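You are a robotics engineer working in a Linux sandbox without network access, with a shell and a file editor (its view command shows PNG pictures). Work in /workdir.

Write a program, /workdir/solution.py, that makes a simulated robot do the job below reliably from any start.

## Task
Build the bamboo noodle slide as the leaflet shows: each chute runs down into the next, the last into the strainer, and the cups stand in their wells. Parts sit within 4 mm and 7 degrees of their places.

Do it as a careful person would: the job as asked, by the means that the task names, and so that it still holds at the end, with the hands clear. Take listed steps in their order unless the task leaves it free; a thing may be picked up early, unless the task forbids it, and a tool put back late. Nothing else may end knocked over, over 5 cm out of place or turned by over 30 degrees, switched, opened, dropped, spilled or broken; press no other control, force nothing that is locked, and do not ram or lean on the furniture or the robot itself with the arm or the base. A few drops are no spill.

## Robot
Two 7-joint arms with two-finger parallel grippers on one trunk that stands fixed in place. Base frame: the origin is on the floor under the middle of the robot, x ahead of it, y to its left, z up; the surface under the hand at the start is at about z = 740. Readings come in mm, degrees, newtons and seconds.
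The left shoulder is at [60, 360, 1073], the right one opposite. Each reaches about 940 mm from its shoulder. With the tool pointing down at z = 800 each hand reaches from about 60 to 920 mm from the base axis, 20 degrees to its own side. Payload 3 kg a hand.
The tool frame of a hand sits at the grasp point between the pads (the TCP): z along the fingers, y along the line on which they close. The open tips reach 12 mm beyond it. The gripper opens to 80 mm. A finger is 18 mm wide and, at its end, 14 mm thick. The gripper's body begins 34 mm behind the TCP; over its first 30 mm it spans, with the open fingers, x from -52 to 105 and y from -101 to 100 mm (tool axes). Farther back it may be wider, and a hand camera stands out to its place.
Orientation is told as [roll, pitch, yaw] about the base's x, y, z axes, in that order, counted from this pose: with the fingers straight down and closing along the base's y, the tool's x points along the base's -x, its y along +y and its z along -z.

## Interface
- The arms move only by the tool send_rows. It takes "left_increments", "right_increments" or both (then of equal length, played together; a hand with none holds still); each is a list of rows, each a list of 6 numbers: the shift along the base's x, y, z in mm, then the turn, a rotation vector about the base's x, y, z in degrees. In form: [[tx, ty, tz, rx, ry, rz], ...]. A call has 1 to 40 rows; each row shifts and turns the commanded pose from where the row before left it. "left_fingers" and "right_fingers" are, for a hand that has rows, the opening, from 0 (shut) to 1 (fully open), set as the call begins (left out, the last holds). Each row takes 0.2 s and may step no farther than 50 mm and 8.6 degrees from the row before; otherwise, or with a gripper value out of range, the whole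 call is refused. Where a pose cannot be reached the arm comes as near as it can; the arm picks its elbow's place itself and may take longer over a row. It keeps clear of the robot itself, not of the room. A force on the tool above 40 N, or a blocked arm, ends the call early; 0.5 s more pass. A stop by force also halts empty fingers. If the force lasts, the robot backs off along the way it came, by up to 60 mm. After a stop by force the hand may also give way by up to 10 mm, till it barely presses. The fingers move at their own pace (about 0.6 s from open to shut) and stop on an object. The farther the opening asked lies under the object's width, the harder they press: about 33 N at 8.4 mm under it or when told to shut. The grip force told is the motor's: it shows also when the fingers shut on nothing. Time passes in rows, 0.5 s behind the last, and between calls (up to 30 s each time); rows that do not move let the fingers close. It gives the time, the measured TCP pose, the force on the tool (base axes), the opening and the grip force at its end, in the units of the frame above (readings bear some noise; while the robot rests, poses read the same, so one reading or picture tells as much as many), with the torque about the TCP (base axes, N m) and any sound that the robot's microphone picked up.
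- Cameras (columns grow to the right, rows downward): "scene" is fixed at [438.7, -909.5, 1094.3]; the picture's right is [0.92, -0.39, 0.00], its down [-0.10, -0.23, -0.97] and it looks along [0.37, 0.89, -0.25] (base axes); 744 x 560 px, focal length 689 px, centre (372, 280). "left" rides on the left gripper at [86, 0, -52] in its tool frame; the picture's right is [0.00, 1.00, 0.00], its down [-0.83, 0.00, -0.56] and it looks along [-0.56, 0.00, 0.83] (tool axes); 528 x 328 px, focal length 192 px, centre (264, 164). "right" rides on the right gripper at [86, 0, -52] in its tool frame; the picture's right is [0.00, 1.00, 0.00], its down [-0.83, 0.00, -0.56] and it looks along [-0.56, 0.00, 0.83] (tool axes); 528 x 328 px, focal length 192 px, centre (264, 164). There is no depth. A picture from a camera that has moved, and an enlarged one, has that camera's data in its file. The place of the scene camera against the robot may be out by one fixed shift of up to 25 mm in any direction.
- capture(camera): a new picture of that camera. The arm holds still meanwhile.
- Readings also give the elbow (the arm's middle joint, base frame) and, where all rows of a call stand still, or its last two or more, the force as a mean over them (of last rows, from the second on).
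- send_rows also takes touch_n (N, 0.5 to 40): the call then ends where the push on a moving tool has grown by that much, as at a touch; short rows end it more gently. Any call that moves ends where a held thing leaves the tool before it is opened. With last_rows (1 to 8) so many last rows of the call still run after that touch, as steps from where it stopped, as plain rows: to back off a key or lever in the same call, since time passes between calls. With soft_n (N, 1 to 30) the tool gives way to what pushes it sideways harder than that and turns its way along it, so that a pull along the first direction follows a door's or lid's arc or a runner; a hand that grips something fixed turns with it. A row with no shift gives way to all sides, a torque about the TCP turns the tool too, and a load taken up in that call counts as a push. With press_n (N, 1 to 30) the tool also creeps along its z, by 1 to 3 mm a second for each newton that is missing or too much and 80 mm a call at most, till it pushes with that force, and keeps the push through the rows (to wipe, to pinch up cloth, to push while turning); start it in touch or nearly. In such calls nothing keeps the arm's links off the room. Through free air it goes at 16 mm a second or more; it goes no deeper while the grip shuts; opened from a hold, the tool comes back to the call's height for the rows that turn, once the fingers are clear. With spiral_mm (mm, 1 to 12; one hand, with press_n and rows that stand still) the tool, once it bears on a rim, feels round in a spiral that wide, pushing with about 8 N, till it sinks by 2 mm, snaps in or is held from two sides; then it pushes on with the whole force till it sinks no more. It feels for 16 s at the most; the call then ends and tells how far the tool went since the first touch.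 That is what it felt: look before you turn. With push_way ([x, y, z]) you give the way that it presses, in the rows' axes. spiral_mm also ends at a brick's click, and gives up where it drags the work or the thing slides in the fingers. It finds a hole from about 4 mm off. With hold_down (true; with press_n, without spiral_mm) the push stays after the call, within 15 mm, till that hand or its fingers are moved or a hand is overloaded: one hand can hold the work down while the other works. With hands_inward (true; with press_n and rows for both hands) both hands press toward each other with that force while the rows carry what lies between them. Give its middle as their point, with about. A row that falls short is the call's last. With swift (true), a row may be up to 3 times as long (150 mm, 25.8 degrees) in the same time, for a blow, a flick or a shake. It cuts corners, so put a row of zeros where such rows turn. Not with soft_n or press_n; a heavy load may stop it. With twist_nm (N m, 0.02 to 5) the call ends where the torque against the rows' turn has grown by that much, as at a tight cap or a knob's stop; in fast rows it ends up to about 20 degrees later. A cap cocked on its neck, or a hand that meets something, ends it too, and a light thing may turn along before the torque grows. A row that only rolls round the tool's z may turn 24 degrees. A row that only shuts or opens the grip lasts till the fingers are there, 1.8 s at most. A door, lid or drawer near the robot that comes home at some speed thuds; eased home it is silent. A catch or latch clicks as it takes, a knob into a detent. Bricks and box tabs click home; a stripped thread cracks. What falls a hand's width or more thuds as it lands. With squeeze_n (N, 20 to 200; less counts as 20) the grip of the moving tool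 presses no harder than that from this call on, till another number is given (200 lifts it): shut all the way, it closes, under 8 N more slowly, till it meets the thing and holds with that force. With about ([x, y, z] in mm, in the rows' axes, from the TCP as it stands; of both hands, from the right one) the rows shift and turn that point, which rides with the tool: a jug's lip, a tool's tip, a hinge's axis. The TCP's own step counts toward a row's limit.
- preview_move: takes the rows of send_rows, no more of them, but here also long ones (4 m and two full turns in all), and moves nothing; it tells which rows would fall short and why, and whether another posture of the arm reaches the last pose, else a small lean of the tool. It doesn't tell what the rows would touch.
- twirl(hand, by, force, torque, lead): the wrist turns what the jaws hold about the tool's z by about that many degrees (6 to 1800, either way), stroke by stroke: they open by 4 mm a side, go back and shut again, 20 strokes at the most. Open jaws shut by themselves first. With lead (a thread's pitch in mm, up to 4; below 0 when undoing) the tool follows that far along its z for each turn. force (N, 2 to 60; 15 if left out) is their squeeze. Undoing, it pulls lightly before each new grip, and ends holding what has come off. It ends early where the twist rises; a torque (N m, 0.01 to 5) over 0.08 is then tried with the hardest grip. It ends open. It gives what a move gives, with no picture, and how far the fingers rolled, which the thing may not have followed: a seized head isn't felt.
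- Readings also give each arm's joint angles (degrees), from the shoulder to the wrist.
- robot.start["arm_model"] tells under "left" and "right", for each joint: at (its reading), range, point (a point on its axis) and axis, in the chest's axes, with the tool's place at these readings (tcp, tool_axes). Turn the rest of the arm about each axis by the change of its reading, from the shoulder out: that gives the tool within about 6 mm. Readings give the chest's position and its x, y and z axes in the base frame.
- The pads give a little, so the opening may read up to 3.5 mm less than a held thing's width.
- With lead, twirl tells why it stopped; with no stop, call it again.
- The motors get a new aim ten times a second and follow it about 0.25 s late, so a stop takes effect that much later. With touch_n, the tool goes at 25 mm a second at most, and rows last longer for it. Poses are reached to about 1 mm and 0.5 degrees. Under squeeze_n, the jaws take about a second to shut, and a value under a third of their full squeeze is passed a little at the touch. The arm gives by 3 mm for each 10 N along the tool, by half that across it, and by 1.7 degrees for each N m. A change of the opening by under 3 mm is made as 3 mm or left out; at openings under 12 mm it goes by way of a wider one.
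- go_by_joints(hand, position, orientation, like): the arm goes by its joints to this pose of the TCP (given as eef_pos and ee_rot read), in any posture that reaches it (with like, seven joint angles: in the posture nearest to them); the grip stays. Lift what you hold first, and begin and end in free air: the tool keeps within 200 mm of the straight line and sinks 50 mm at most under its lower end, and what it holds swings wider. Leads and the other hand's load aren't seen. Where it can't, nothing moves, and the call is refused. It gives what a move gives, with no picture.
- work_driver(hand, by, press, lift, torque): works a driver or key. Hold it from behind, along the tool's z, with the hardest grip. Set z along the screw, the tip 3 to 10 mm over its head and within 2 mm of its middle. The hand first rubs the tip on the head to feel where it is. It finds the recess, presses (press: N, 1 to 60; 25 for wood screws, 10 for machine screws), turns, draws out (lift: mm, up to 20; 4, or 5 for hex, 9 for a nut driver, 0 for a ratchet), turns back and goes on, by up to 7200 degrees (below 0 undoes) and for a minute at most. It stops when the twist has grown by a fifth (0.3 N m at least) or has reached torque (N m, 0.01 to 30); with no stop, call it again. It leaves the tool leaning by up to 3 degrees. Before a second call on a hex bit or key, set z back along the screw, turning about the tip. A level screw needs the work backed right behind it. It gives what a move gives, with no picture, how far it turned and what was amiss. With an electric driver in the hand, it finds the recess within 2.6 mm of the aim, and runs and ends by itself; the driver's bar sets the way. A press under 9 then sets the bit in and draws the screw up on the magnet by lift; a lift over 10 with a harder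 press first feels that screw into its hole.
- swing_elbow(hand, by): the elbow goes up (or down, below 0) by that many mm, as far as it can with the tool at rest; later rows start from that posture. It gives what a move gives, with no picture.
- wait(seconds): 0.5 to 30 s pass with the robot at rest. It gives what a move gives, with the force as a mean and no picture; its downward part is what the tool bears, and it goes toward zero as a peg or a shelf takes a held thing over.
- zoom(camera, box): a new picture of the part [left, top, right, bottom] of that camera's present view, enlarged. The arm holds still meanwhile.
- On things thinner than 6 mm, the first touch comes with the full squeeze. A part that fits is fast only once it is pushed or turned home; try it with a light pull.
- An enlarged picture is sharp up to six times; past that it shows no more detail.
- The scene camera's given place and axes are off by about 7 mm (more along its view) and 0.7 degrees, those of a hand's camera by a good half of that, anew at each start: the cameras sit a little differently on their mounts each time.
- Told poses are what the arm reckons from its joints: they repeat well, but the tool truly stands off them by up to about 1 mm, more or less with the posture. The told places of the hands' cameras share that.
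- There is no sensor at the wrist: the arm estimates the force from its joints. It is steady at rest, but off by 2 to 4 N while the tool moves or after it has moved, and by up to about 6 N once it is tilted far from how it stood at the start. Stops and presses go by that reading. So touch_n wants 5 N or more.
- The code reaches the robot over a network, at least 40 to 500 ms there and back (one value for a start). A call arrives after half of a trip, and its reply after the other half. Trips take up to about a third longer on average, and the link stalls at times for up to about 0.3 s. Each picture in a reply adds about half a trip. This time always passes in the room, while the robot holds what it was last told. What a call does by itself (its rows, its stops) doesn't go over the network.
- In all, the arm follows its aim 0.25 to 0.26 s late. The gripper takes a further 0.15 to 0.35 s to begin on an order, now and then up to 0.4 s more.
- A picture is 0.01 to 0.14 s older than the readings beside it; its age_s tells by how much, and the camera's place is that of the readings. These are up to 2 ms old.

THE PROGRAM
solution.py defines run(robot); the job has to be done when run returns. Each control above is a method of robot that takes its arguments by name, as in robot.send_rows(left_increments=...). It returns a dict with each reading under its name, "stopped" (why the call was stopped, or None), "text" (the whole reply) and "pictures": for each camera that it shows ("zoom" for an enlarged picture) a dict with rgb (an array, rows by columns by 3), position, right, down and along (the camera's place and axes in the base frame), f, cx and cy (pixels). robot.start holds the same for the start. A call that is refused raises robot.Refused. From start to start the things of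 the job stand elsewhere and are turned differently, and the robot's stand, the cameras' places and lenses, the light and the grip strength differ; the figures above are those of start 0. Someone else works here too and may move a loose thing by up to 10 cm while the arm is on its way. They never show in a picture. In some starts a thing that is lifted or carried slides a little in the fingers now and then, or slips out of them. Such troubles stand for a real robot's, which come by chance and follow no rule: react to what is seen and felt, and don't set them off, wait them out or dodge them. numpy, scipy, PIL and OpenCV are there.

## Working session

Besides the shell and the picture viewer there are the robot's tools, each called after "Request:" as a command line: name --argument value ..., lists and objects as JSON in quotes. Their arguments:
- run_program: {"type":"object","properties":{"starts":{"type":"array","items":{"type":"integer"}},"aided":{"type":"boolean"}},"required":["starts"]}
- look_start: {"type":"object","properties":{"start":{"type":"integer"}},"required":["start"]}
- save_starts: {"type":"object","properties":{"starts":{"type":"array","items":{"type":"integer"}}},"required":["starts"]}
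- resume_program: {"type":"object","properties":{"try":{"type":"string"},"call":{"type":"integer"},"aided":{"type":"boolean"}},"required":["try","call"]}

Start 0 reads:
time: 0.0
left_eef_pos: [471.8, 209.1, 1067.1]
left_ee_rot: [0.0, 0.0, 0.0]
left_force: [0.0, 0.0, 0.0]
left_moment: [0.0, 0.0, 0.0]
left_opening: 79.9
left_grasp_force: 0.0
left_joint angles: [11.3, -18.7, 8.3, 139.1, 3.0, 59.4, 17.7]
left_elbow: [34.0, 352.8, 1397.9]
right_eef_pos: [546.1, -275.0, 1024.0]
right_ee_rot: [0.0, 0.0, 0.0]
right_force: [0.0, 0.0, 0.0]
right_moment: [0.0, 0.0, 0.0]
right_opening: 79.9
right_grasp_force: 0.0
right_joint angles: [5.5, -6.0, 4.4, 132.9, 0.6, 53.0, 9.5]
right_elbow: [108.0, -349.2, 1395.9]
chest position: [-0.1, -0.1, 1073.0]
chest axes: [[1.0, 0.0, 0.0], [0.0, 1.0, 0.0], [0.0, 0.0, 1.0]]
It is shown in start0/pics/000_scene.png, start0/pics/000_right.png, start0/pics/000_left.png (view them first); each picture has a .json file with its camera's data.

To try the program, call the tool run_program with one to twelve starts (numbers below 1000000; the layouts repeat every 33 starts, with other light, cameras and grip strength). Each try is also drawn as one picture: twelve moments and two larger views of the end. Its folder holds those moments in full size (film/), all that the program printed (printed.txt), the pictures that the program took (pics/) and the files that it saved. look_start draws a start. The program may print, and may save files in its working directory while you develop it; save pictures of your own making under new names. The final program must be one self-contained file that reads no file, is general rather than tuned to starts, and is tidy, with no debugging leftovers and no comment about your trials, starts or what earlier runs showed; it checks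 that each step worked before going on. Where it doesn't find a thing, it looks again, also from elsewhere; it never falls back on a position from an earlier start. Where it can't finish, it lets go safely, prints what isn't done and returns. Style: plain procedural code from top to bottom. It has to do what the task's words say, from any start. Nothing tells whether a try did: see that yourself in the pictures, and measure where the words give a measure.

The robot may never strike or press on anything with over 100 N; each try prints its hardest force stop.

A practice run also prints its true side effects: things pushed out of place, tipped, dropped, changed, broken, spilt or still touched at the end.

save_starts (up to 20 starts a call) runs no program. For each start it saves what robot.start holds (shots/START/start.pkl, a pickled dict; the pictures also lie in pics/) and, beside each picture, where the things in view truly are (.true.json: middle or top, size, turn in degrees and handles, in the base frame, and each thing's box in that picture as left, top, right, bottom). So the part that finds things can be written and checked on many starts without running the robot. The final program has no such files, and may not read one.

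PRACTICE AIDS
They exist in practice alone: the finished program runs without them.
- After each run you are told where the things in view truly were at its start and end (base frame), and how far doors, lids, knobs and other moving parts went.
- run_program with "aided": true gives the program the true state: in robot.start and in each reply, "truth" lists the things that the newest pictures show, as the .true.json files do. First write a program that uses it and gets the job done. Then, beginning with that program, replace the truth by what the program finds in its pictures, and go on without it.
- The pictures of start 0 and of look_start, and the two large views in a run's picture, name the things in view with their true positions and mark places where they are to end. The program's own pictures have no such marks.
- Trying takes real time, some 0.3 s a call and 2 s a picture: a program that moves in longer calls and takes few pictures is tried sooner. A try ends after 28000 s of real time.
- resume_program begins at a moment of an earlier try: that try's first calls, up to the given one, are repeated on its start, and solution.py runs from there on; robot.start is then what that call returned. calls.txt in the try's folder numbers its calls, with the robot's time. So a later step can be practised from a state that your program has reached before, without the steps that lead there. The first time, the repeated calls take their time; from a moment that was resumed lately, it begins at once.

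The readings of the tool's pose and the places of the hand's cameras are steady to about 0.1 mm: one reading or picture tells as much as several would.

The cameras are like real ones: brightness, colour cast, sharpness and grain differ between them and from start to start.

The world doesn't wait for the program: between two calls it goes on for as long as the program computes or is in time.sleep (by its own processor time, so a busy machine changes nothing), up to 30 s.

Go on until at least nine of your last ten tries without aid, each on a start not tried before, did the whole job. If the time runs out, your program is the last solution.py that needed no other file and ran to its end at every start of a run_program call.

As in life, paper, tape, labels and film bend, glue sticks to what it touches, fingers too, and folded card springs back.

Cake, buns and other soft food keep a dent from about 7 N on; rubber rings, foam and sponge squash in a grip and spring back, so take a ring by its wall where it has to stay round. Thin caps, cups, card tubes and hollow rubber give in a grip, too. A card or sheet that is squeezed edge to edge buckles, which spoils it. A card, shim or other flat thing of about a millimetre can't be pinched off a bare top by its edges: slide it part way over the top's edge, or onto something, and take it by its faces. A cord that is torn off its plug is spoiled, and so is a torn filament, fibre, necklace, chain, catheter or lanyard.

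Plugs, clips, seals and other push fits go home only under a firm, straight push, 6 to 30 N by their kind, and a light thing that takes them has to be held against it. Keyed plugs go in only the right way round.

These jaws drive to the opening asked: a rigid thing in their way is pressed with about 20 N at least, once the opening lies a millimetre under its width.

```bash
cd /workdir; ls -laR . | head -50; cat start0/pics/*.json; nproc; free -g; python3 -c "import cv2, scipy, numpy; print(cv2.__version__, scipy.__version__, numpy.__version__)"
```

```text
.:
total 16
drwxr-xr-x  4 agent agent 4096 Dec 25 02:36 .
drwxr-xr-x 22 root  root  4096 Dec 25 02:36 ..
drwxr-xr-x  2 agent agent 4096 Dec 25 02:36 pics
drwxr-xr-x  3 agent agent 4096 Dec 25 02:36 start0

./pics:
total 8
drwxr-xr-x 2 agent agent 4096 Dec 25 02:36 .
drwxr-xr-x 4 agent agent 4096 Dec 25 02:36 ..

./start0:
total 12
drwxr-xr-x 3 agent agent 4096 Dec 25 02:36 .
drwxr-xr-x 4 agent agent 4096 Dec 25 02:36 ..
drwxr-xr-x 2 agent agent 4096 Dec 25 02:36 pics

./start0/pics:
total 1316
drwxr-xr-x 2 agent agent   4096 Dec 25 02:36 .
drwxr-xr-x 3 agent agent   4096 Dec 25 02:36 ..
-rw-r--r-- 1 agent agent    195 Jan  1  1970 000_left.json
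-rw-r--r-- 1 agent agent 324647 Jan  1  1970 000_left.png
-rw-r--r-- 1 agent agent    195 Jan  1  1970 000_right.json
-rw-r--r-- 1 agent agent 283321 Jan  1  1970 000_right.png
-rw-r--r-- 1 agent agent    196 Jan  1  1970 000_scene.json
-rw-r--r-- 1 agent agent 711707 Jan  1  1970 000_scene.png
{"position": [386.0, 209.7, 1119.2], "right": [0.0024, 1.0, -0.0004], "down": [0.8264, -0.0018, 0.5631], "along": [0.5631, -0.0017, -0.8264], "f": 192.2, "cx": 264.0, "cy": 164.0, "age_s": 0.027}{"position": [459.5, -274.7, 1075.8], "right": [0.0018, 1.0, -0.0009], "down": [0.8269, -0.001, 0.5623], "along": [0.5623, -0.0019, -0.8269], "f": 192.2, "cx": 264.0, "cy": 164.0, "age_s": 0.047}{"position": [438.7, -909.5, 1094.3], "right": [0.9228, -0.3853, 0.0], "down": [-0.0966, -0.2314, -0.9681], "along": [0.373, 0.8933, -0.2507], "f": 689.3, "cx": 372.0, "cy": 280.0, "age_s": 0.041}2
               total        used        free      shared  buff/cache   available
Mem:               3           0           3           0           0           3
Swap:              0           0           0
4.12.0 1.16.1 2.3.5
```

View /workdir/start0/pics/000_scene.png

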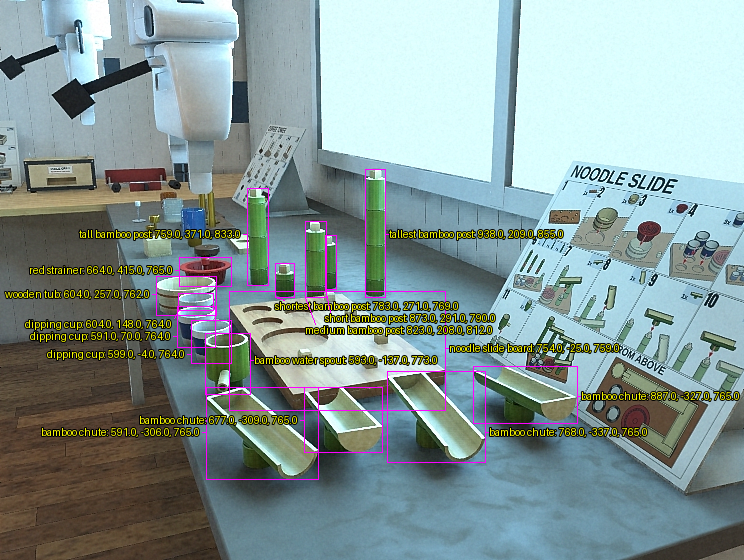

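View /workdir/start0/pics/000_left.png

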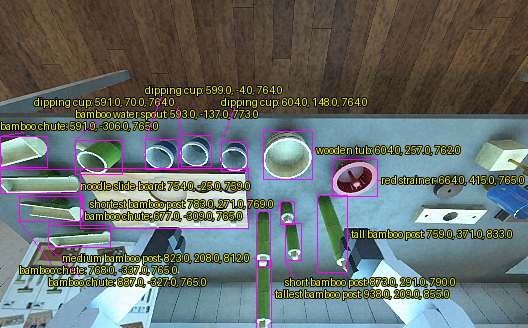

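View /workdir/start0/pics/000_right.png

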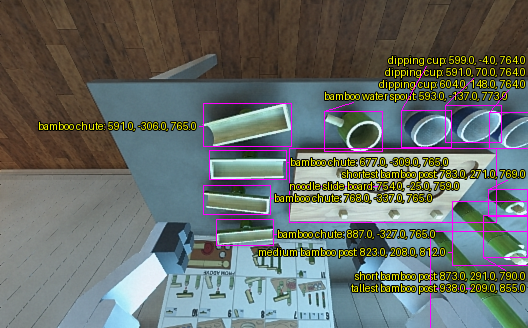

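Request:
save_starts --starts '[0,1,2,3,4,5,6,7,8,9,10,11,12,13,14,15,16,17,18,19]'

```text
shots/0: start.pkl, pics/000_scene.true.json, pics/000_right.true.json, pics/000_left.true.json
shots/1: start.pkl, pics/000_scene.true.json, pics/000_right.true.json, pics/000_left.true.json
shots/2: start.pkl, pics/000_scene.true.json, pics/000_right.true.json, pics/000_left.true.json
shots/3: start.pkl, pics/000_scene.true.json, pics/000_right.true.json, pics/000_left.true.json
shots/4: start.pkl, pics/000_scene.true.json, pics/000_right.true.json, pics/000_left.true.json
shots/5: start.pkl, pics/000_scene.true.json, pics/000_right.true.json, pics/000_left.true.json
shots/6: start.pkl, pics/000_scene.true.json, pics/000_right.true.json, pics/000_left.true.json
shots/7: start.pkl, pics/000_scene.true.json, pics/000_right.true.json, pics/000_left.true.json
shots/8: start.pkl, pics/000_scene.true.json, pics/000_right.true.json, pics/000_left.true.json
shots/9: start.pkl, pics/000_scene.true.json, pics/000_right.true.json, pics/000_left.true.json
shots/10: start.pkl, pics/000_scene.true.json, pics/000_right.true.json, pics/000_left.true.json
shots/11: start.pkl, pics/000_scene.true.json, pics/000_right.true.json, pics/000_left.true.json
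shots/12: start.pkl, pics/000_scene.true.json, pics/000_right.true.json, pics/000_left.true.json
shots/13: start.pkl, pics/000_scene.true.json, pics/000_right.true.json, pics/000_left.true.json
shots/14: start.pkl, pics/000_scene.true.json, pics/000_right.true.json, pics/000_left.true.json
shots/15: start.pkl, pics/000_scene.true.json, pics/000_right.true.json, pics/000_left.true.json
shots/16: start.pkl, pics/000_scene.true.json, pics/000_right.true.json, pics/000_left.true.json
shots/17: start.pkl, pics/000_scene.true.json, pics/000_right.true.json, pics/000_left.true.json
shots/18: start.pkl, pics/000_scene.true.json, pics/000_right.true.json, pics/000_left.true.json
shots/19: start.pkl, pics/000_scene.true.json, pics/000_right.true.json, pics/000_left.true.json
```

Request:
look_start --start 1

```text
time: 0.0
left_eef_pos: [636.7, 268.9, 1041.0]
left_ee_rot: [-0.1, 0.0, -0.1]
left_force: [0.0, 0.0, 0.0]
left_moment: [0.0, 0.0, 0.0]
left_opening: 80.0
left_grasp_force: 0.0
left_joint angles: [4.0, 7.8, 5.2, 113.3, -0.7, 59.0, 9.4]
left_elbow: [182.9, 343.8, 1374.9]
right_eef_pos: [496.6, -186.1, 996.8]
right_ee_rot: [0.0, 0.0, 0.1]
right_force: [0.0, 0.0, 0.0]
right_moment: [0.0, 0.0, 0.0]
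right_opening: 80.0
right_grasp_force: 0.0
right_joint angles: [15.8, -7.6, 5.9, 139.1, 1.0, 48.4, 20.9]
right_elbow: [95.9, -340.9, 1396.8]
chest position: [-0.1, -0.1, 1073.1]
chest axes: [[1.0, 0.0, 0.0], [0.0, 1.0, 0.0], [0.0, 0.0, 1.0]]
pictures: runs/002_start1/pics/000_scene.png, runs/002_start1/pics/000_right.png, runs/002_start1/pics/000_left.png
```

```bash
cd /workdir; ls -R shots/0; cat shots/0/pics/000_scene.true.json; python3 -c "
import pickle
s=pickle.load(open('shots/0/start.pkl','rb'))
for k,v in s.items():
    if k!='pictures': print(k, v)
"
```

```text
shots/0:
pics
start.pkl

shots/0/pics:
000_left.json
000_left.png
000_left.true.json
000_right.json
000_right.png
000_right.true.json
000_scene.json
000_scene.png
000_scene.true.json
{"time_s": 0.0, "things": [{"name": "noodle slide board", "centre": [754.0, -25.0, 759.0], "size": [380.0, 197.0, 38.0], "yaw": -91.0, "tilt": 0, "foot_top_z": [740.0, 778.0], "box": [229, 291, 445, 410]}, {"name": "shortest bamboo post", "centre": [783.0, 271.0, 769.0], "size": [34.0, 34.0, 58.0], "yaw": -129.0, "tilt": 0, "foot_top_z": [740.0, 798.0], "box": [275, 263, 294, 297]}, {"name": "short bamboo post", "centre": [873.0, 291.0, 790.0], "size": [34.0, 34.0, 101.0], "yaw": -63.0, "tilt": 0, "foot_top_z": [740.0, 841.0], "box": [325, 235, 336, 289]}, {"name": "medium bamboo post", "centre": [823.0, 208.0, 812.0], "size": [34.0, 34.0, 144.0], "yaw": -98.0, "tilt": 0, "foot_top_z": [740.0, 884.0], "box": [305, 221, 326, 297]}, {"name": "tall bamboo post", "centre": [759.0, 371.0, 833.0], "size": [34.0, 34.0, 187.0], "yaw": -52.0, "tilt": 0, "foot_top_z": [740.0, 927.0], "box": [247, 188, 268, 285]}, {"name": "tallest bamboo post", "centre": [938.0, 209.0, 855.0], "size": [34.0, 34.0, 230.0], "yaw": -72.0, "tilt": 0, "foot_top_z":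 [740.0, 970.0], "box": [365, 169, 385, 297]}, {"name": "bamboo chute", "centre": [591.0, -306.0, 765.0], "size": [142.0, 44.0, 50.0], "yaw": -74.0, "tilt": 0, "foot_top_z": [740.0, 790.0], "box": [206, 387, 318, 479]}, {"name": "bamboo chute", "centre": [677.0, -309.0, 765.0], "size": [142.0, 44.0, 50.0], "yaw": 85.0, "tilt": 0, "foot_top_z": [740.0, 790.0], "box": [304, 387, 382, 452]}, {"name": "bamboo chute", "centre": [768.0, -337.0, 765.0], "size": [142.0, 44.0, 50.0], "yaw": -91.0, "tilt": 0, "foot_top_z": [740.0, 790.0], "box": [387, 371, 485, 462]}, {"name": "bamboo chute", "centre": [887.0, -327.0, 765.0], "size": [142.0, 44.0, 50.0], "yaw": 88.0, "tilt": 0, "foot_top_z": [740.0, 790.0], "box": [473, 366, 577, 423]}, {"name": "bamboo water spout", "centre": [593.0, -137.0, 773.0], "size": [80.0, 52.0, 66.0], "yaw": -108.0, "tilt": 0, "foot_top_z": [740.0, 806.0], "box": [205, 333, 250, 394]}, {"name": "wooden tub", "centre": [604.0, 257.0, 762.0], "size": [100.0, 100.0, 44.0], "yaw": -86.0, "tilt": 0, "foot_top_z": [740.0, 784.0], "box": [156, 276, 216, 315]}, {"name": "red strainer", "centre": [664.0, 415.0, 765.0], "size": [99.0, 99.0, 50.0], "yaw": -91.0, "tilt": 0, "foot_top_z": [740.0, 790.0], "box": [179, 257, 231, 286]}, {"name": "dipping cup", "centre": [604.0, 148.0, 764.0], "size": [54.0, 54.0, 48.0], "yaw": -95.0, "tilt": 0, "foot_top_z": [740.0, 788.0], "box": [178, 293, 213, 310]}, {"name": "dipping cup", "centre": [591.0, 70.0, 764.0], "size": [54.0, 54.0, 48.0], "yaw": -92.0, "tilt": 0, "foot_top_z": [740.0, 788.0], "box": [177, 306, 215, 347]}, {"name": "dipping cup", "centre": [599.0, -4.0, 764.0], "size": [54.0, 54.0, 48.0], "yaw": -93.0, "tilt": 0, "foot_top_z": [740.0, 788.0], "box": [191, 320, 231, 363]}]}stopped None
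text time: 0.0
left_eef_pos: [471.8, 209.1, 1067.1]
left_ee_rot: [0.0, 0.0, 0.0]
left_force: [0.0, 0.0, 0.0]
left_moment: [0.0, 0.0, 0.0]
left_opening: 79.9
left_grasp_force: 0.0
left_joint angles: [11.3, -18.7, 8.3, 139.1, 3.0, 59.4, 17.7]
left_elbow: [34.0, 352.8, 1397.9]
right_eef_pos: [546.1, -275.0, 1024.0]
right_ee_rot: [0.0, 0.0, 0.0]
right_force: [0.0, 0.0, 0.0]
right_moment: [0.0, 0.0, 0.0]
right_opening: 79.9
right_grasp_force: 0.0
right_joint angles: [5.5, -6.0, 4.4, 132.9, 0.6, 53.0, 9.5]
right_elbow: [108.0, -349.2, 1395.9]
chest position: [-0.1, -0.1, 1073.0]
chest axes: [[1.0, 0.0, 0.0], [0.0, 1.0, 0.0], [0.0, 0.0, 1.0]]
time 0.0
left_eef_pos [471.8, 209.1, 1067.1]
left_ee_rot [0.0, 0.0, 0.0]
left_force [0.0, 0.0, 0.0]
left_moment [0.0, 0.0, 0.0]
left_opening 79.9
left_grasp_force 0.0
left_joint angles [11.3, -18.7, 8.3, 139.1, 3.0, 59.4, 17.7]
left_elbow [34.0, 352.8, 1397.9]
right_eef_pos [546.1, -275.0, 1024.0]
right_ee_rot [0.0, 0.0, 0.0]
right_force [0.0, 0.0, 0.0]
right_moment [0.0, 0.0, 0.0]
right_opening 79.9
right_grasp_force 0.0
right_joint angles [5.5, -6.0, 4.4, 132.9, 0.6, 53.0, 9.5]
right_elbow [108.0, -349.2, 1395.9]
chest position [-0.1, -0.1, 1073.0]
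chest axes [[1.0, 0.0, 0.0], [0.0, 1.0, 0.0], [0.0, 0.0, 1.0]]
arm_model {'left': {'at': [11.34, -18.69, 8.32, 139.11, 3.05, 59.4, 17.66], 'range': [[-164.0, 164.0], [-99.0, 99.0], [-164.0, 164.0], [6.0, 174.0], [-164.0, 164.0], [-33.0, 179.0], [-209.0, 119.0]], 'point': [[60.0, 360.0, 0.0], [60.0, 360.0, 0.0], [-39.3, 379.9, 299.3], [34.2, 353.0, 325.5], [387.8, 235.7, 201.1], [387.8, 235.7, 201.1], [471.7, 209.1, 94.1]], 'axis': [[0.0, 0.0, -1.0], [0.1967, 0.9805, 0.0], [0.3141, -0.063, -0.9473], [0.3291, 0.9432, 0.0464], [-0.8204, 0.2612, 0.5087], [0.3038, 0.9527, 0.0006], [-0.0005, -0.0005, 1.0]], 'slides': [False, False, False, False, False, False, False], 'tcp': [471.8, 209.1, -5.9], 'tool_axes': [[-1.0, 0.0005, -0.0005], [0.0005, 1.0, 0.0005], [0.0005, 0.0005, -1.0]]}, 'right': {'at': [5.49, -5.97, 4.38, 132.91, 0.56, 53.04, 9.51], 'range': [[-164.0, 164.0], [-99.0, 99.0], [-164.0, 164.0], [6.0, 174.0], [-164.0, 164.0], [-33.0, 179.0], [-209.0, 119.0]], 'point': [[60.0, -360.0, 0.0], [60.0, -360.0, 0.0], [27.3, -363.1, 314.3], [108.1, -349.0, 322.8], [459.5, -289.3, 157.9], [459.5, -289.3, 157.9], [546.3, -274.8, 50.9]], 'axis': [[0.0, 0.0, 1.0], [-0.0957, 0.9954, 0.0], [-0.1035, -0.0099, 0.9946], [-0.1711, 0.9852, -0.0079], [0.7881, 0.132, -0.6013], [-0.1653, 0.9862, -0.0001], [-0.0001, -0.0001, -1.0]], 'slides': [False, False, False, False, False, False, False], 'tcp': [546.3, -274.8, -49.1], 'tool_axes': [[-1.0, -0.0001, 0.0001], [-0.0001, 1.0, -0.0001], [-0.0001, -0.0001, -1.0]]}}
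```

View /workdir/runs/002_start1/pics/000_scene.png

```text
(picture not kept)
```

```bash
cd /workdir; cat > montage.py <<'E'
import sys
from PIL import Image, ImageDraw
def montage(files,out,cols,scale=1.0,labels=None):
    ims=[Image.open(f).convert('RGB') for f in files]
    ims=[i.resize((int(i.width*scale),int(i.height*scale)),Image.LANCZOS) for i in ims]
    w=max(i.width for i in ims);h=max(i.height for i in ims)
    rows=(len(ims)+cols-1)//cols
    M=Image.new('RGB',(w*cols,h*rows))
    for k,i in enumerate(ims):
        M.paste(i,((k%cols)*w,(k//cols)*h))
        ImageDraw.Draw(M).text(((k%cols)*w+3,(k//cols)*h+3),labels[k] if labels else files[k][-34:],fill=(255,255,0))
    M.save(out)
if __name__=='__main__':
    montage(sys.argv[4:],sys.argv[1],int(sys.argv[2]),float(sys.argv[3]))
E
python3 montage.py /tmp/m.png 4 0.6 shots/{2..13}/pics/000_scene.png
cat > solution.py <<'E'
def run(robot):
    robot.zoom(camera="scene", box=[470,150,744,500])
    robot.zoom(camera="scene", box=[540,155,660,275])
    robot.zoom(camera="scene", box=[624,180,744,300])
    robot.zoom(camera="scene", box=[500,230,620,350])
    robot.zoom(camera="scene", box=[610,260,744,380])
    robot.zoom(camera="scene", box=[470,290,600,410])
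    robot.zoom(camera="scene", box=[570,340,720,490])
    robot.zoom(camera="scene", box=[200,350,400,490])
    robot.zoom(camera="scene", box=[380,350,580,490])
    robot.zoom(camera="scene", box=[140,240,300,400])
    robot.zoom(camera="scene", box=[230,160,400,310])
    robot.zoom(camera="scene", box=[220,280,460,420])
E
```

```text
(no output)
```

View /tmp/m.png

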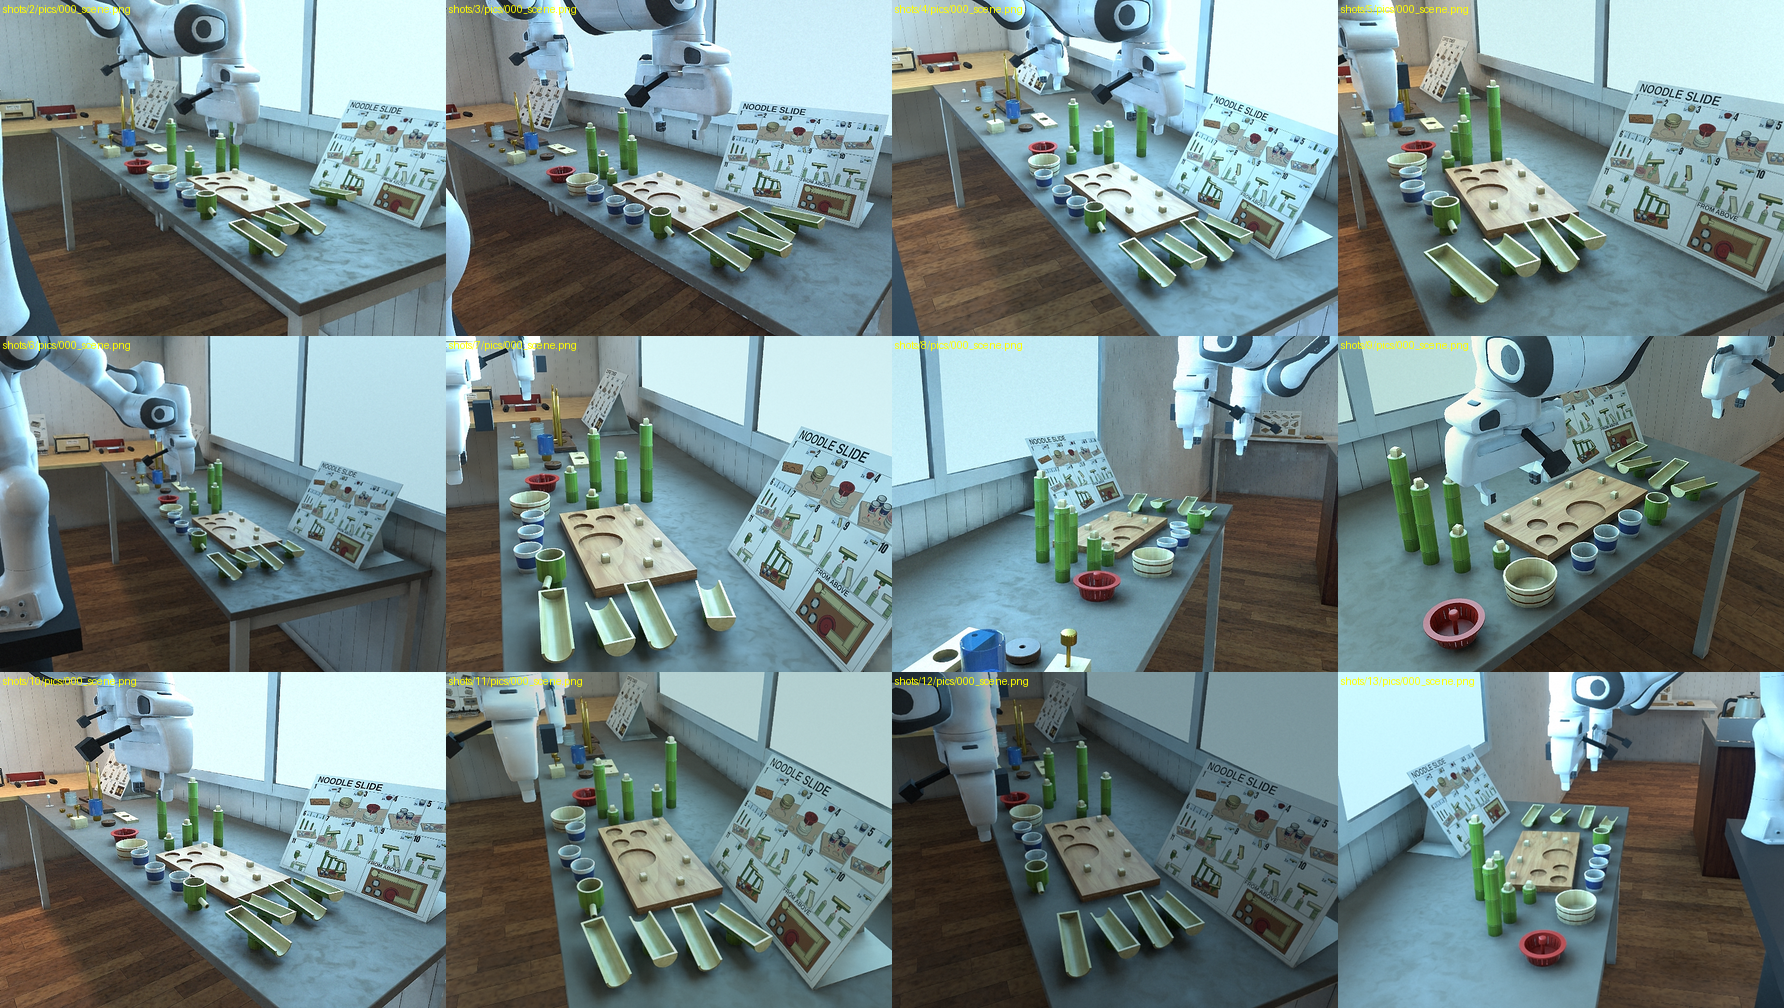

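Request:
run_program --starts '[0]' --aided true

```text
start 0: the program ran to its end; ended at 7 s after 12 calls; force stops 0; side effects: none; picture: runs/003_start0/film.png
truly, at the start (base frame, mm): noodle slide board middle [754.0, -25.0, 759.0], turned -91.0 degrees; shortest bamboo post middle [783.0, 271.0, 769.0], turned -129.0 degrees; short bamboo post middle [873.0, 291.0, 790.0], turned -63.0 degrees; medium bamboo post middle [823.0, 208.0, 812.0], turned -98.0 degrees; tall bamboo post middle [759.0, 371.0, 833.0], turned -52.0 degrees; tallest bamboo post middle [938.0, 209.0, 855.0], turned -72.0 degrees; bamboo chute middle [591.0, -306.0, 765.0], turned -74.0 degrees; bamboo chute middle [677.0, -309.0, 765.0], turned 85.0 degrees; bamboo chute middle [768.0, -337.0, 765.0], turned -91.0 degrees; bamboo chute middle [887.0, -327.0, 765.0], turned 88.0 degrees; bamboo water spout middle [593.0, -137.0, 773.0], turned -108.0 degrees; wooden tub middle [604.0, 257.0, 762.0], turned -86.0 degrees; red strainer middle [664.0, 415.0, 765.0], turned -91.0 degrees; dipping cup middle [604.0, 148.0, 764.0], turned -95.0 degrees; dipping cup middle [591.0, 70.0, 764.0], turned -92.0 degrees; dipping cup middle [599.0, -4.0, 764.0], turned -93.0 degrees
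truly, at the end (base frame, mm): noodle slide board middle [754.0, -25.0, 759.0], turned -91.0 degrees; shortest bamboo post middle [783.0, 271.0, 769.0], turned -129.0 degrees; short bamboo post middle [873.0, 291.0, 790.0], turned -63.0 degrees; medium bamboo post middle [823.0, 208.0, 812.0], turned -98.0 degrees; tall bamboo post middle [759.0, 371.0, 833.0], turned -52.0 degrees; tallest bamboo post middle [938.0, 209.0, 855.0], turned -72.0 degrees; bamboo chute middle [591.0, -306.0, 765.0], turned -74.0 degrees; bamboo chute middle [677.0, -309.0, 765.0], turned 85.0 degrees; bamboo chute middle [768.0, -337.0, 765.0], turned -91.0 degrees; bamboo chute middle [887.0, -327.0, 765.0], turned 88.0 degrees; bamboo water spout middle [593.0, -137.0, 773.0], turned -108.0 degrees; wooden tub middle [604.0, 257.0, 762.0], turned -86.0 degrees; red strainer middle [664.0, 415.0, 765.0], turned -91.0 degrees; dipping cup middle [604.0, 148.0, 764.0], turned -95.0 degrees; dipping cup middle [591.0, 70.0, 764.0], turned -92.0 degrees; dipping cup middle [599.0, -4.0, 764.0], turned -93.0 degrees
```

```bash
cd /workdir; ls -R runs/003_start0; cat runs/003_start0/calls.txt; cat runs/003_start0/pics/001*.json; python3 -c "
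from PIL import Image; import glob
for f in sorted(glob.glob('runs/003_start0/pics/*.png')): print(f, Image.open(f).size)"
```

```text
runs/003_start0:
calls.txt
film
film.png
pics
printed.txt
solution.py

runs/003_start0/film:
00_0s.png
01_0s.png
02_0s.png
03_5s.png
04_5s.png
05_5s.png
06_5s.png
07_5s.png
08_5s.png
09_7s.png
10_7s.png
11_7s.png

runs/003_start0/pics:
000_left.json
000_left.png
000_right.json
000_right.png
000_scene.json
000_scene.png
001_zoom.json
001_zoom.png
002_zoom.json
002_zoom.png
003_zoom.json
003_zoom.png
004_zoom.json
004_zoom.png
005_zoom.json
005_zoom.png
006_zoom.json
006_zoom.png
007_zoom.json
007_zoom.png
008_zoom.json
008_zoom.png
009_zoom.json
009_zoom.png
010_zoom.json
010_zoom.png
012_zoom.json
012_zoom.png
013_zoom.json
013_zoom.png
1 0.2 s zoom
2 0.8 s zoom
3 1.3 s zoom
4 1.9 s zoom
5 2.5 s zoom
6 3.0 s zoom
7 3.6 s zoom
8 4.2 s zoom
9 4.7 s zoom
10 5.2 s zoom
11 5.8 s zoom
12 6.3 s zoom
{"position": [438.7, -909.5, 1094.3], "right": [0.9228, -0.3853, 0.0], "down": [-0.0966, -0.2314, -0.9681], "along": [0.373, 0.8933, -0.2507], "f": 1102.8, "cx": 148.8, "cy": 208.0, "age_s": 0.041}runs/003_start0/pics/000_left.png (528, 328)
runs/003_start0/pics/000_right.png (528, 328)
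runs/003_start0/pics/000_scene.png (744, 560)
runs/003_start0/pics/001_zoom.png (744, 560)
runs/003_start0/pics/002_zoom.png (744, 560)
runs/003_start0/pics/003_zoom.png (744, 560)
runs/003_start0/pics/004_zoom.png (744, 560)
runs/003_start0/pics/005_zoom.png (744, 560)
runs/003_start0/pics/006_zoom.png (744, 560)
runs/003_start0/pics/007_zoom.png (744, 560)
runs/003_start0/pics/008_zoom.png (744, 560)
runs/003_start0/pics/009_zoom.png (744, 560)
runs/003_start0/pics/010_zoom.png (744, 560)
runs/003_start0/pics/012_zoom.png (744, 560)
runs/003_start0/pics/013_zoom.png (744, 560)
```

View /workdir/runs/003_start0/film.png

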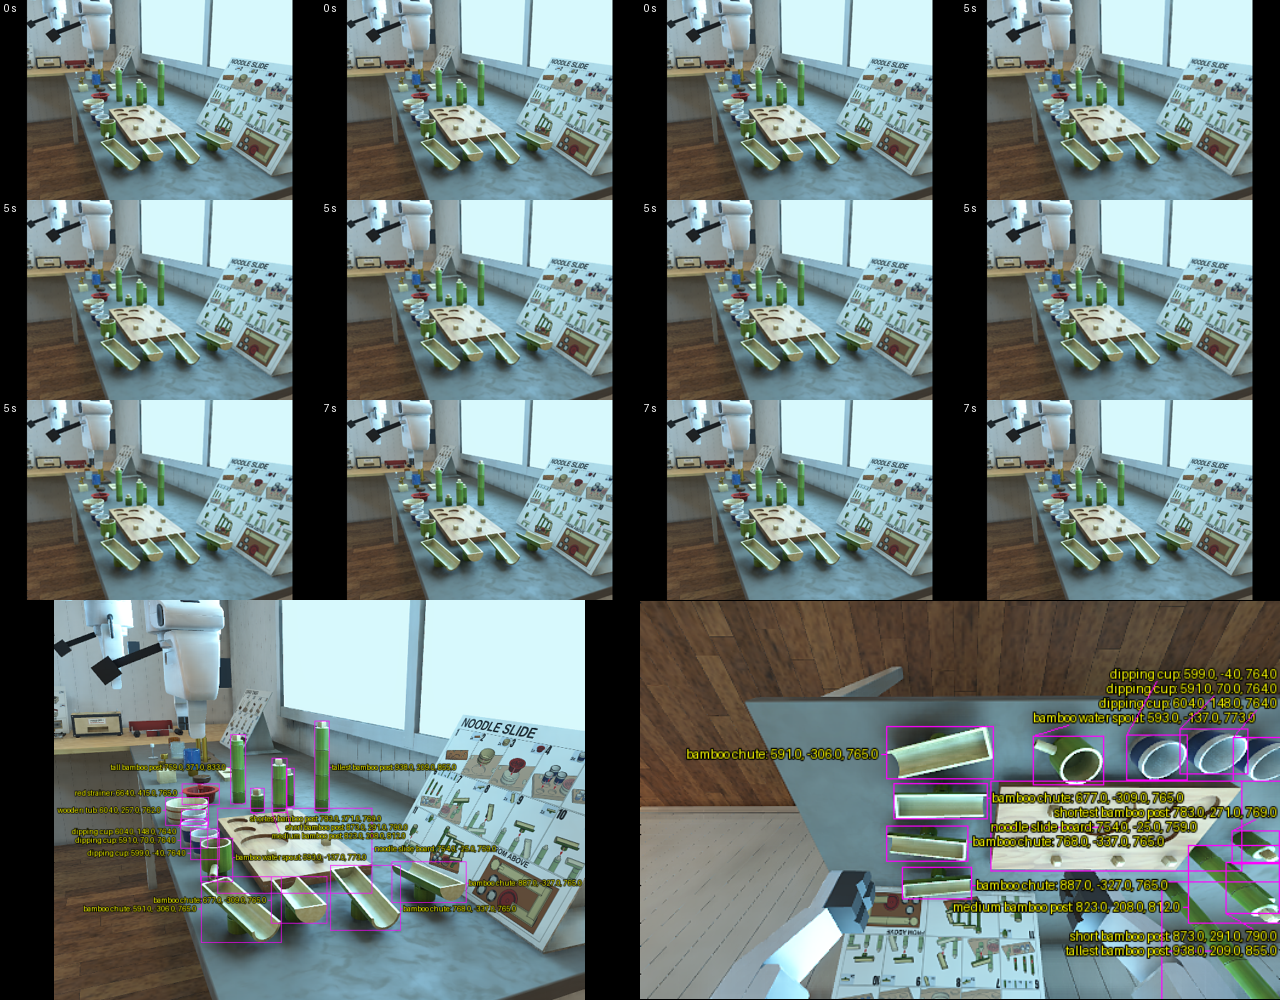

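View /workdir/runs/003_start0/pics/001_zoom.png

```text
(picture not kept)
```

```bash
cd /workdir; python3 montage.py /tmp/m.png 2 1 runs/003_start0/pics/00{2,3,4,5}_zoom.png;  python3 montage.py /tmp/m2.png 2 1 runs/003_start0/pics/00{6,7,8,9}_zoom.png; python3 montage.py /tmp/m3.png 2 1 runs/003_start0/pics/01{0,2,3}_zoom.png
```

```text
(no output)
```

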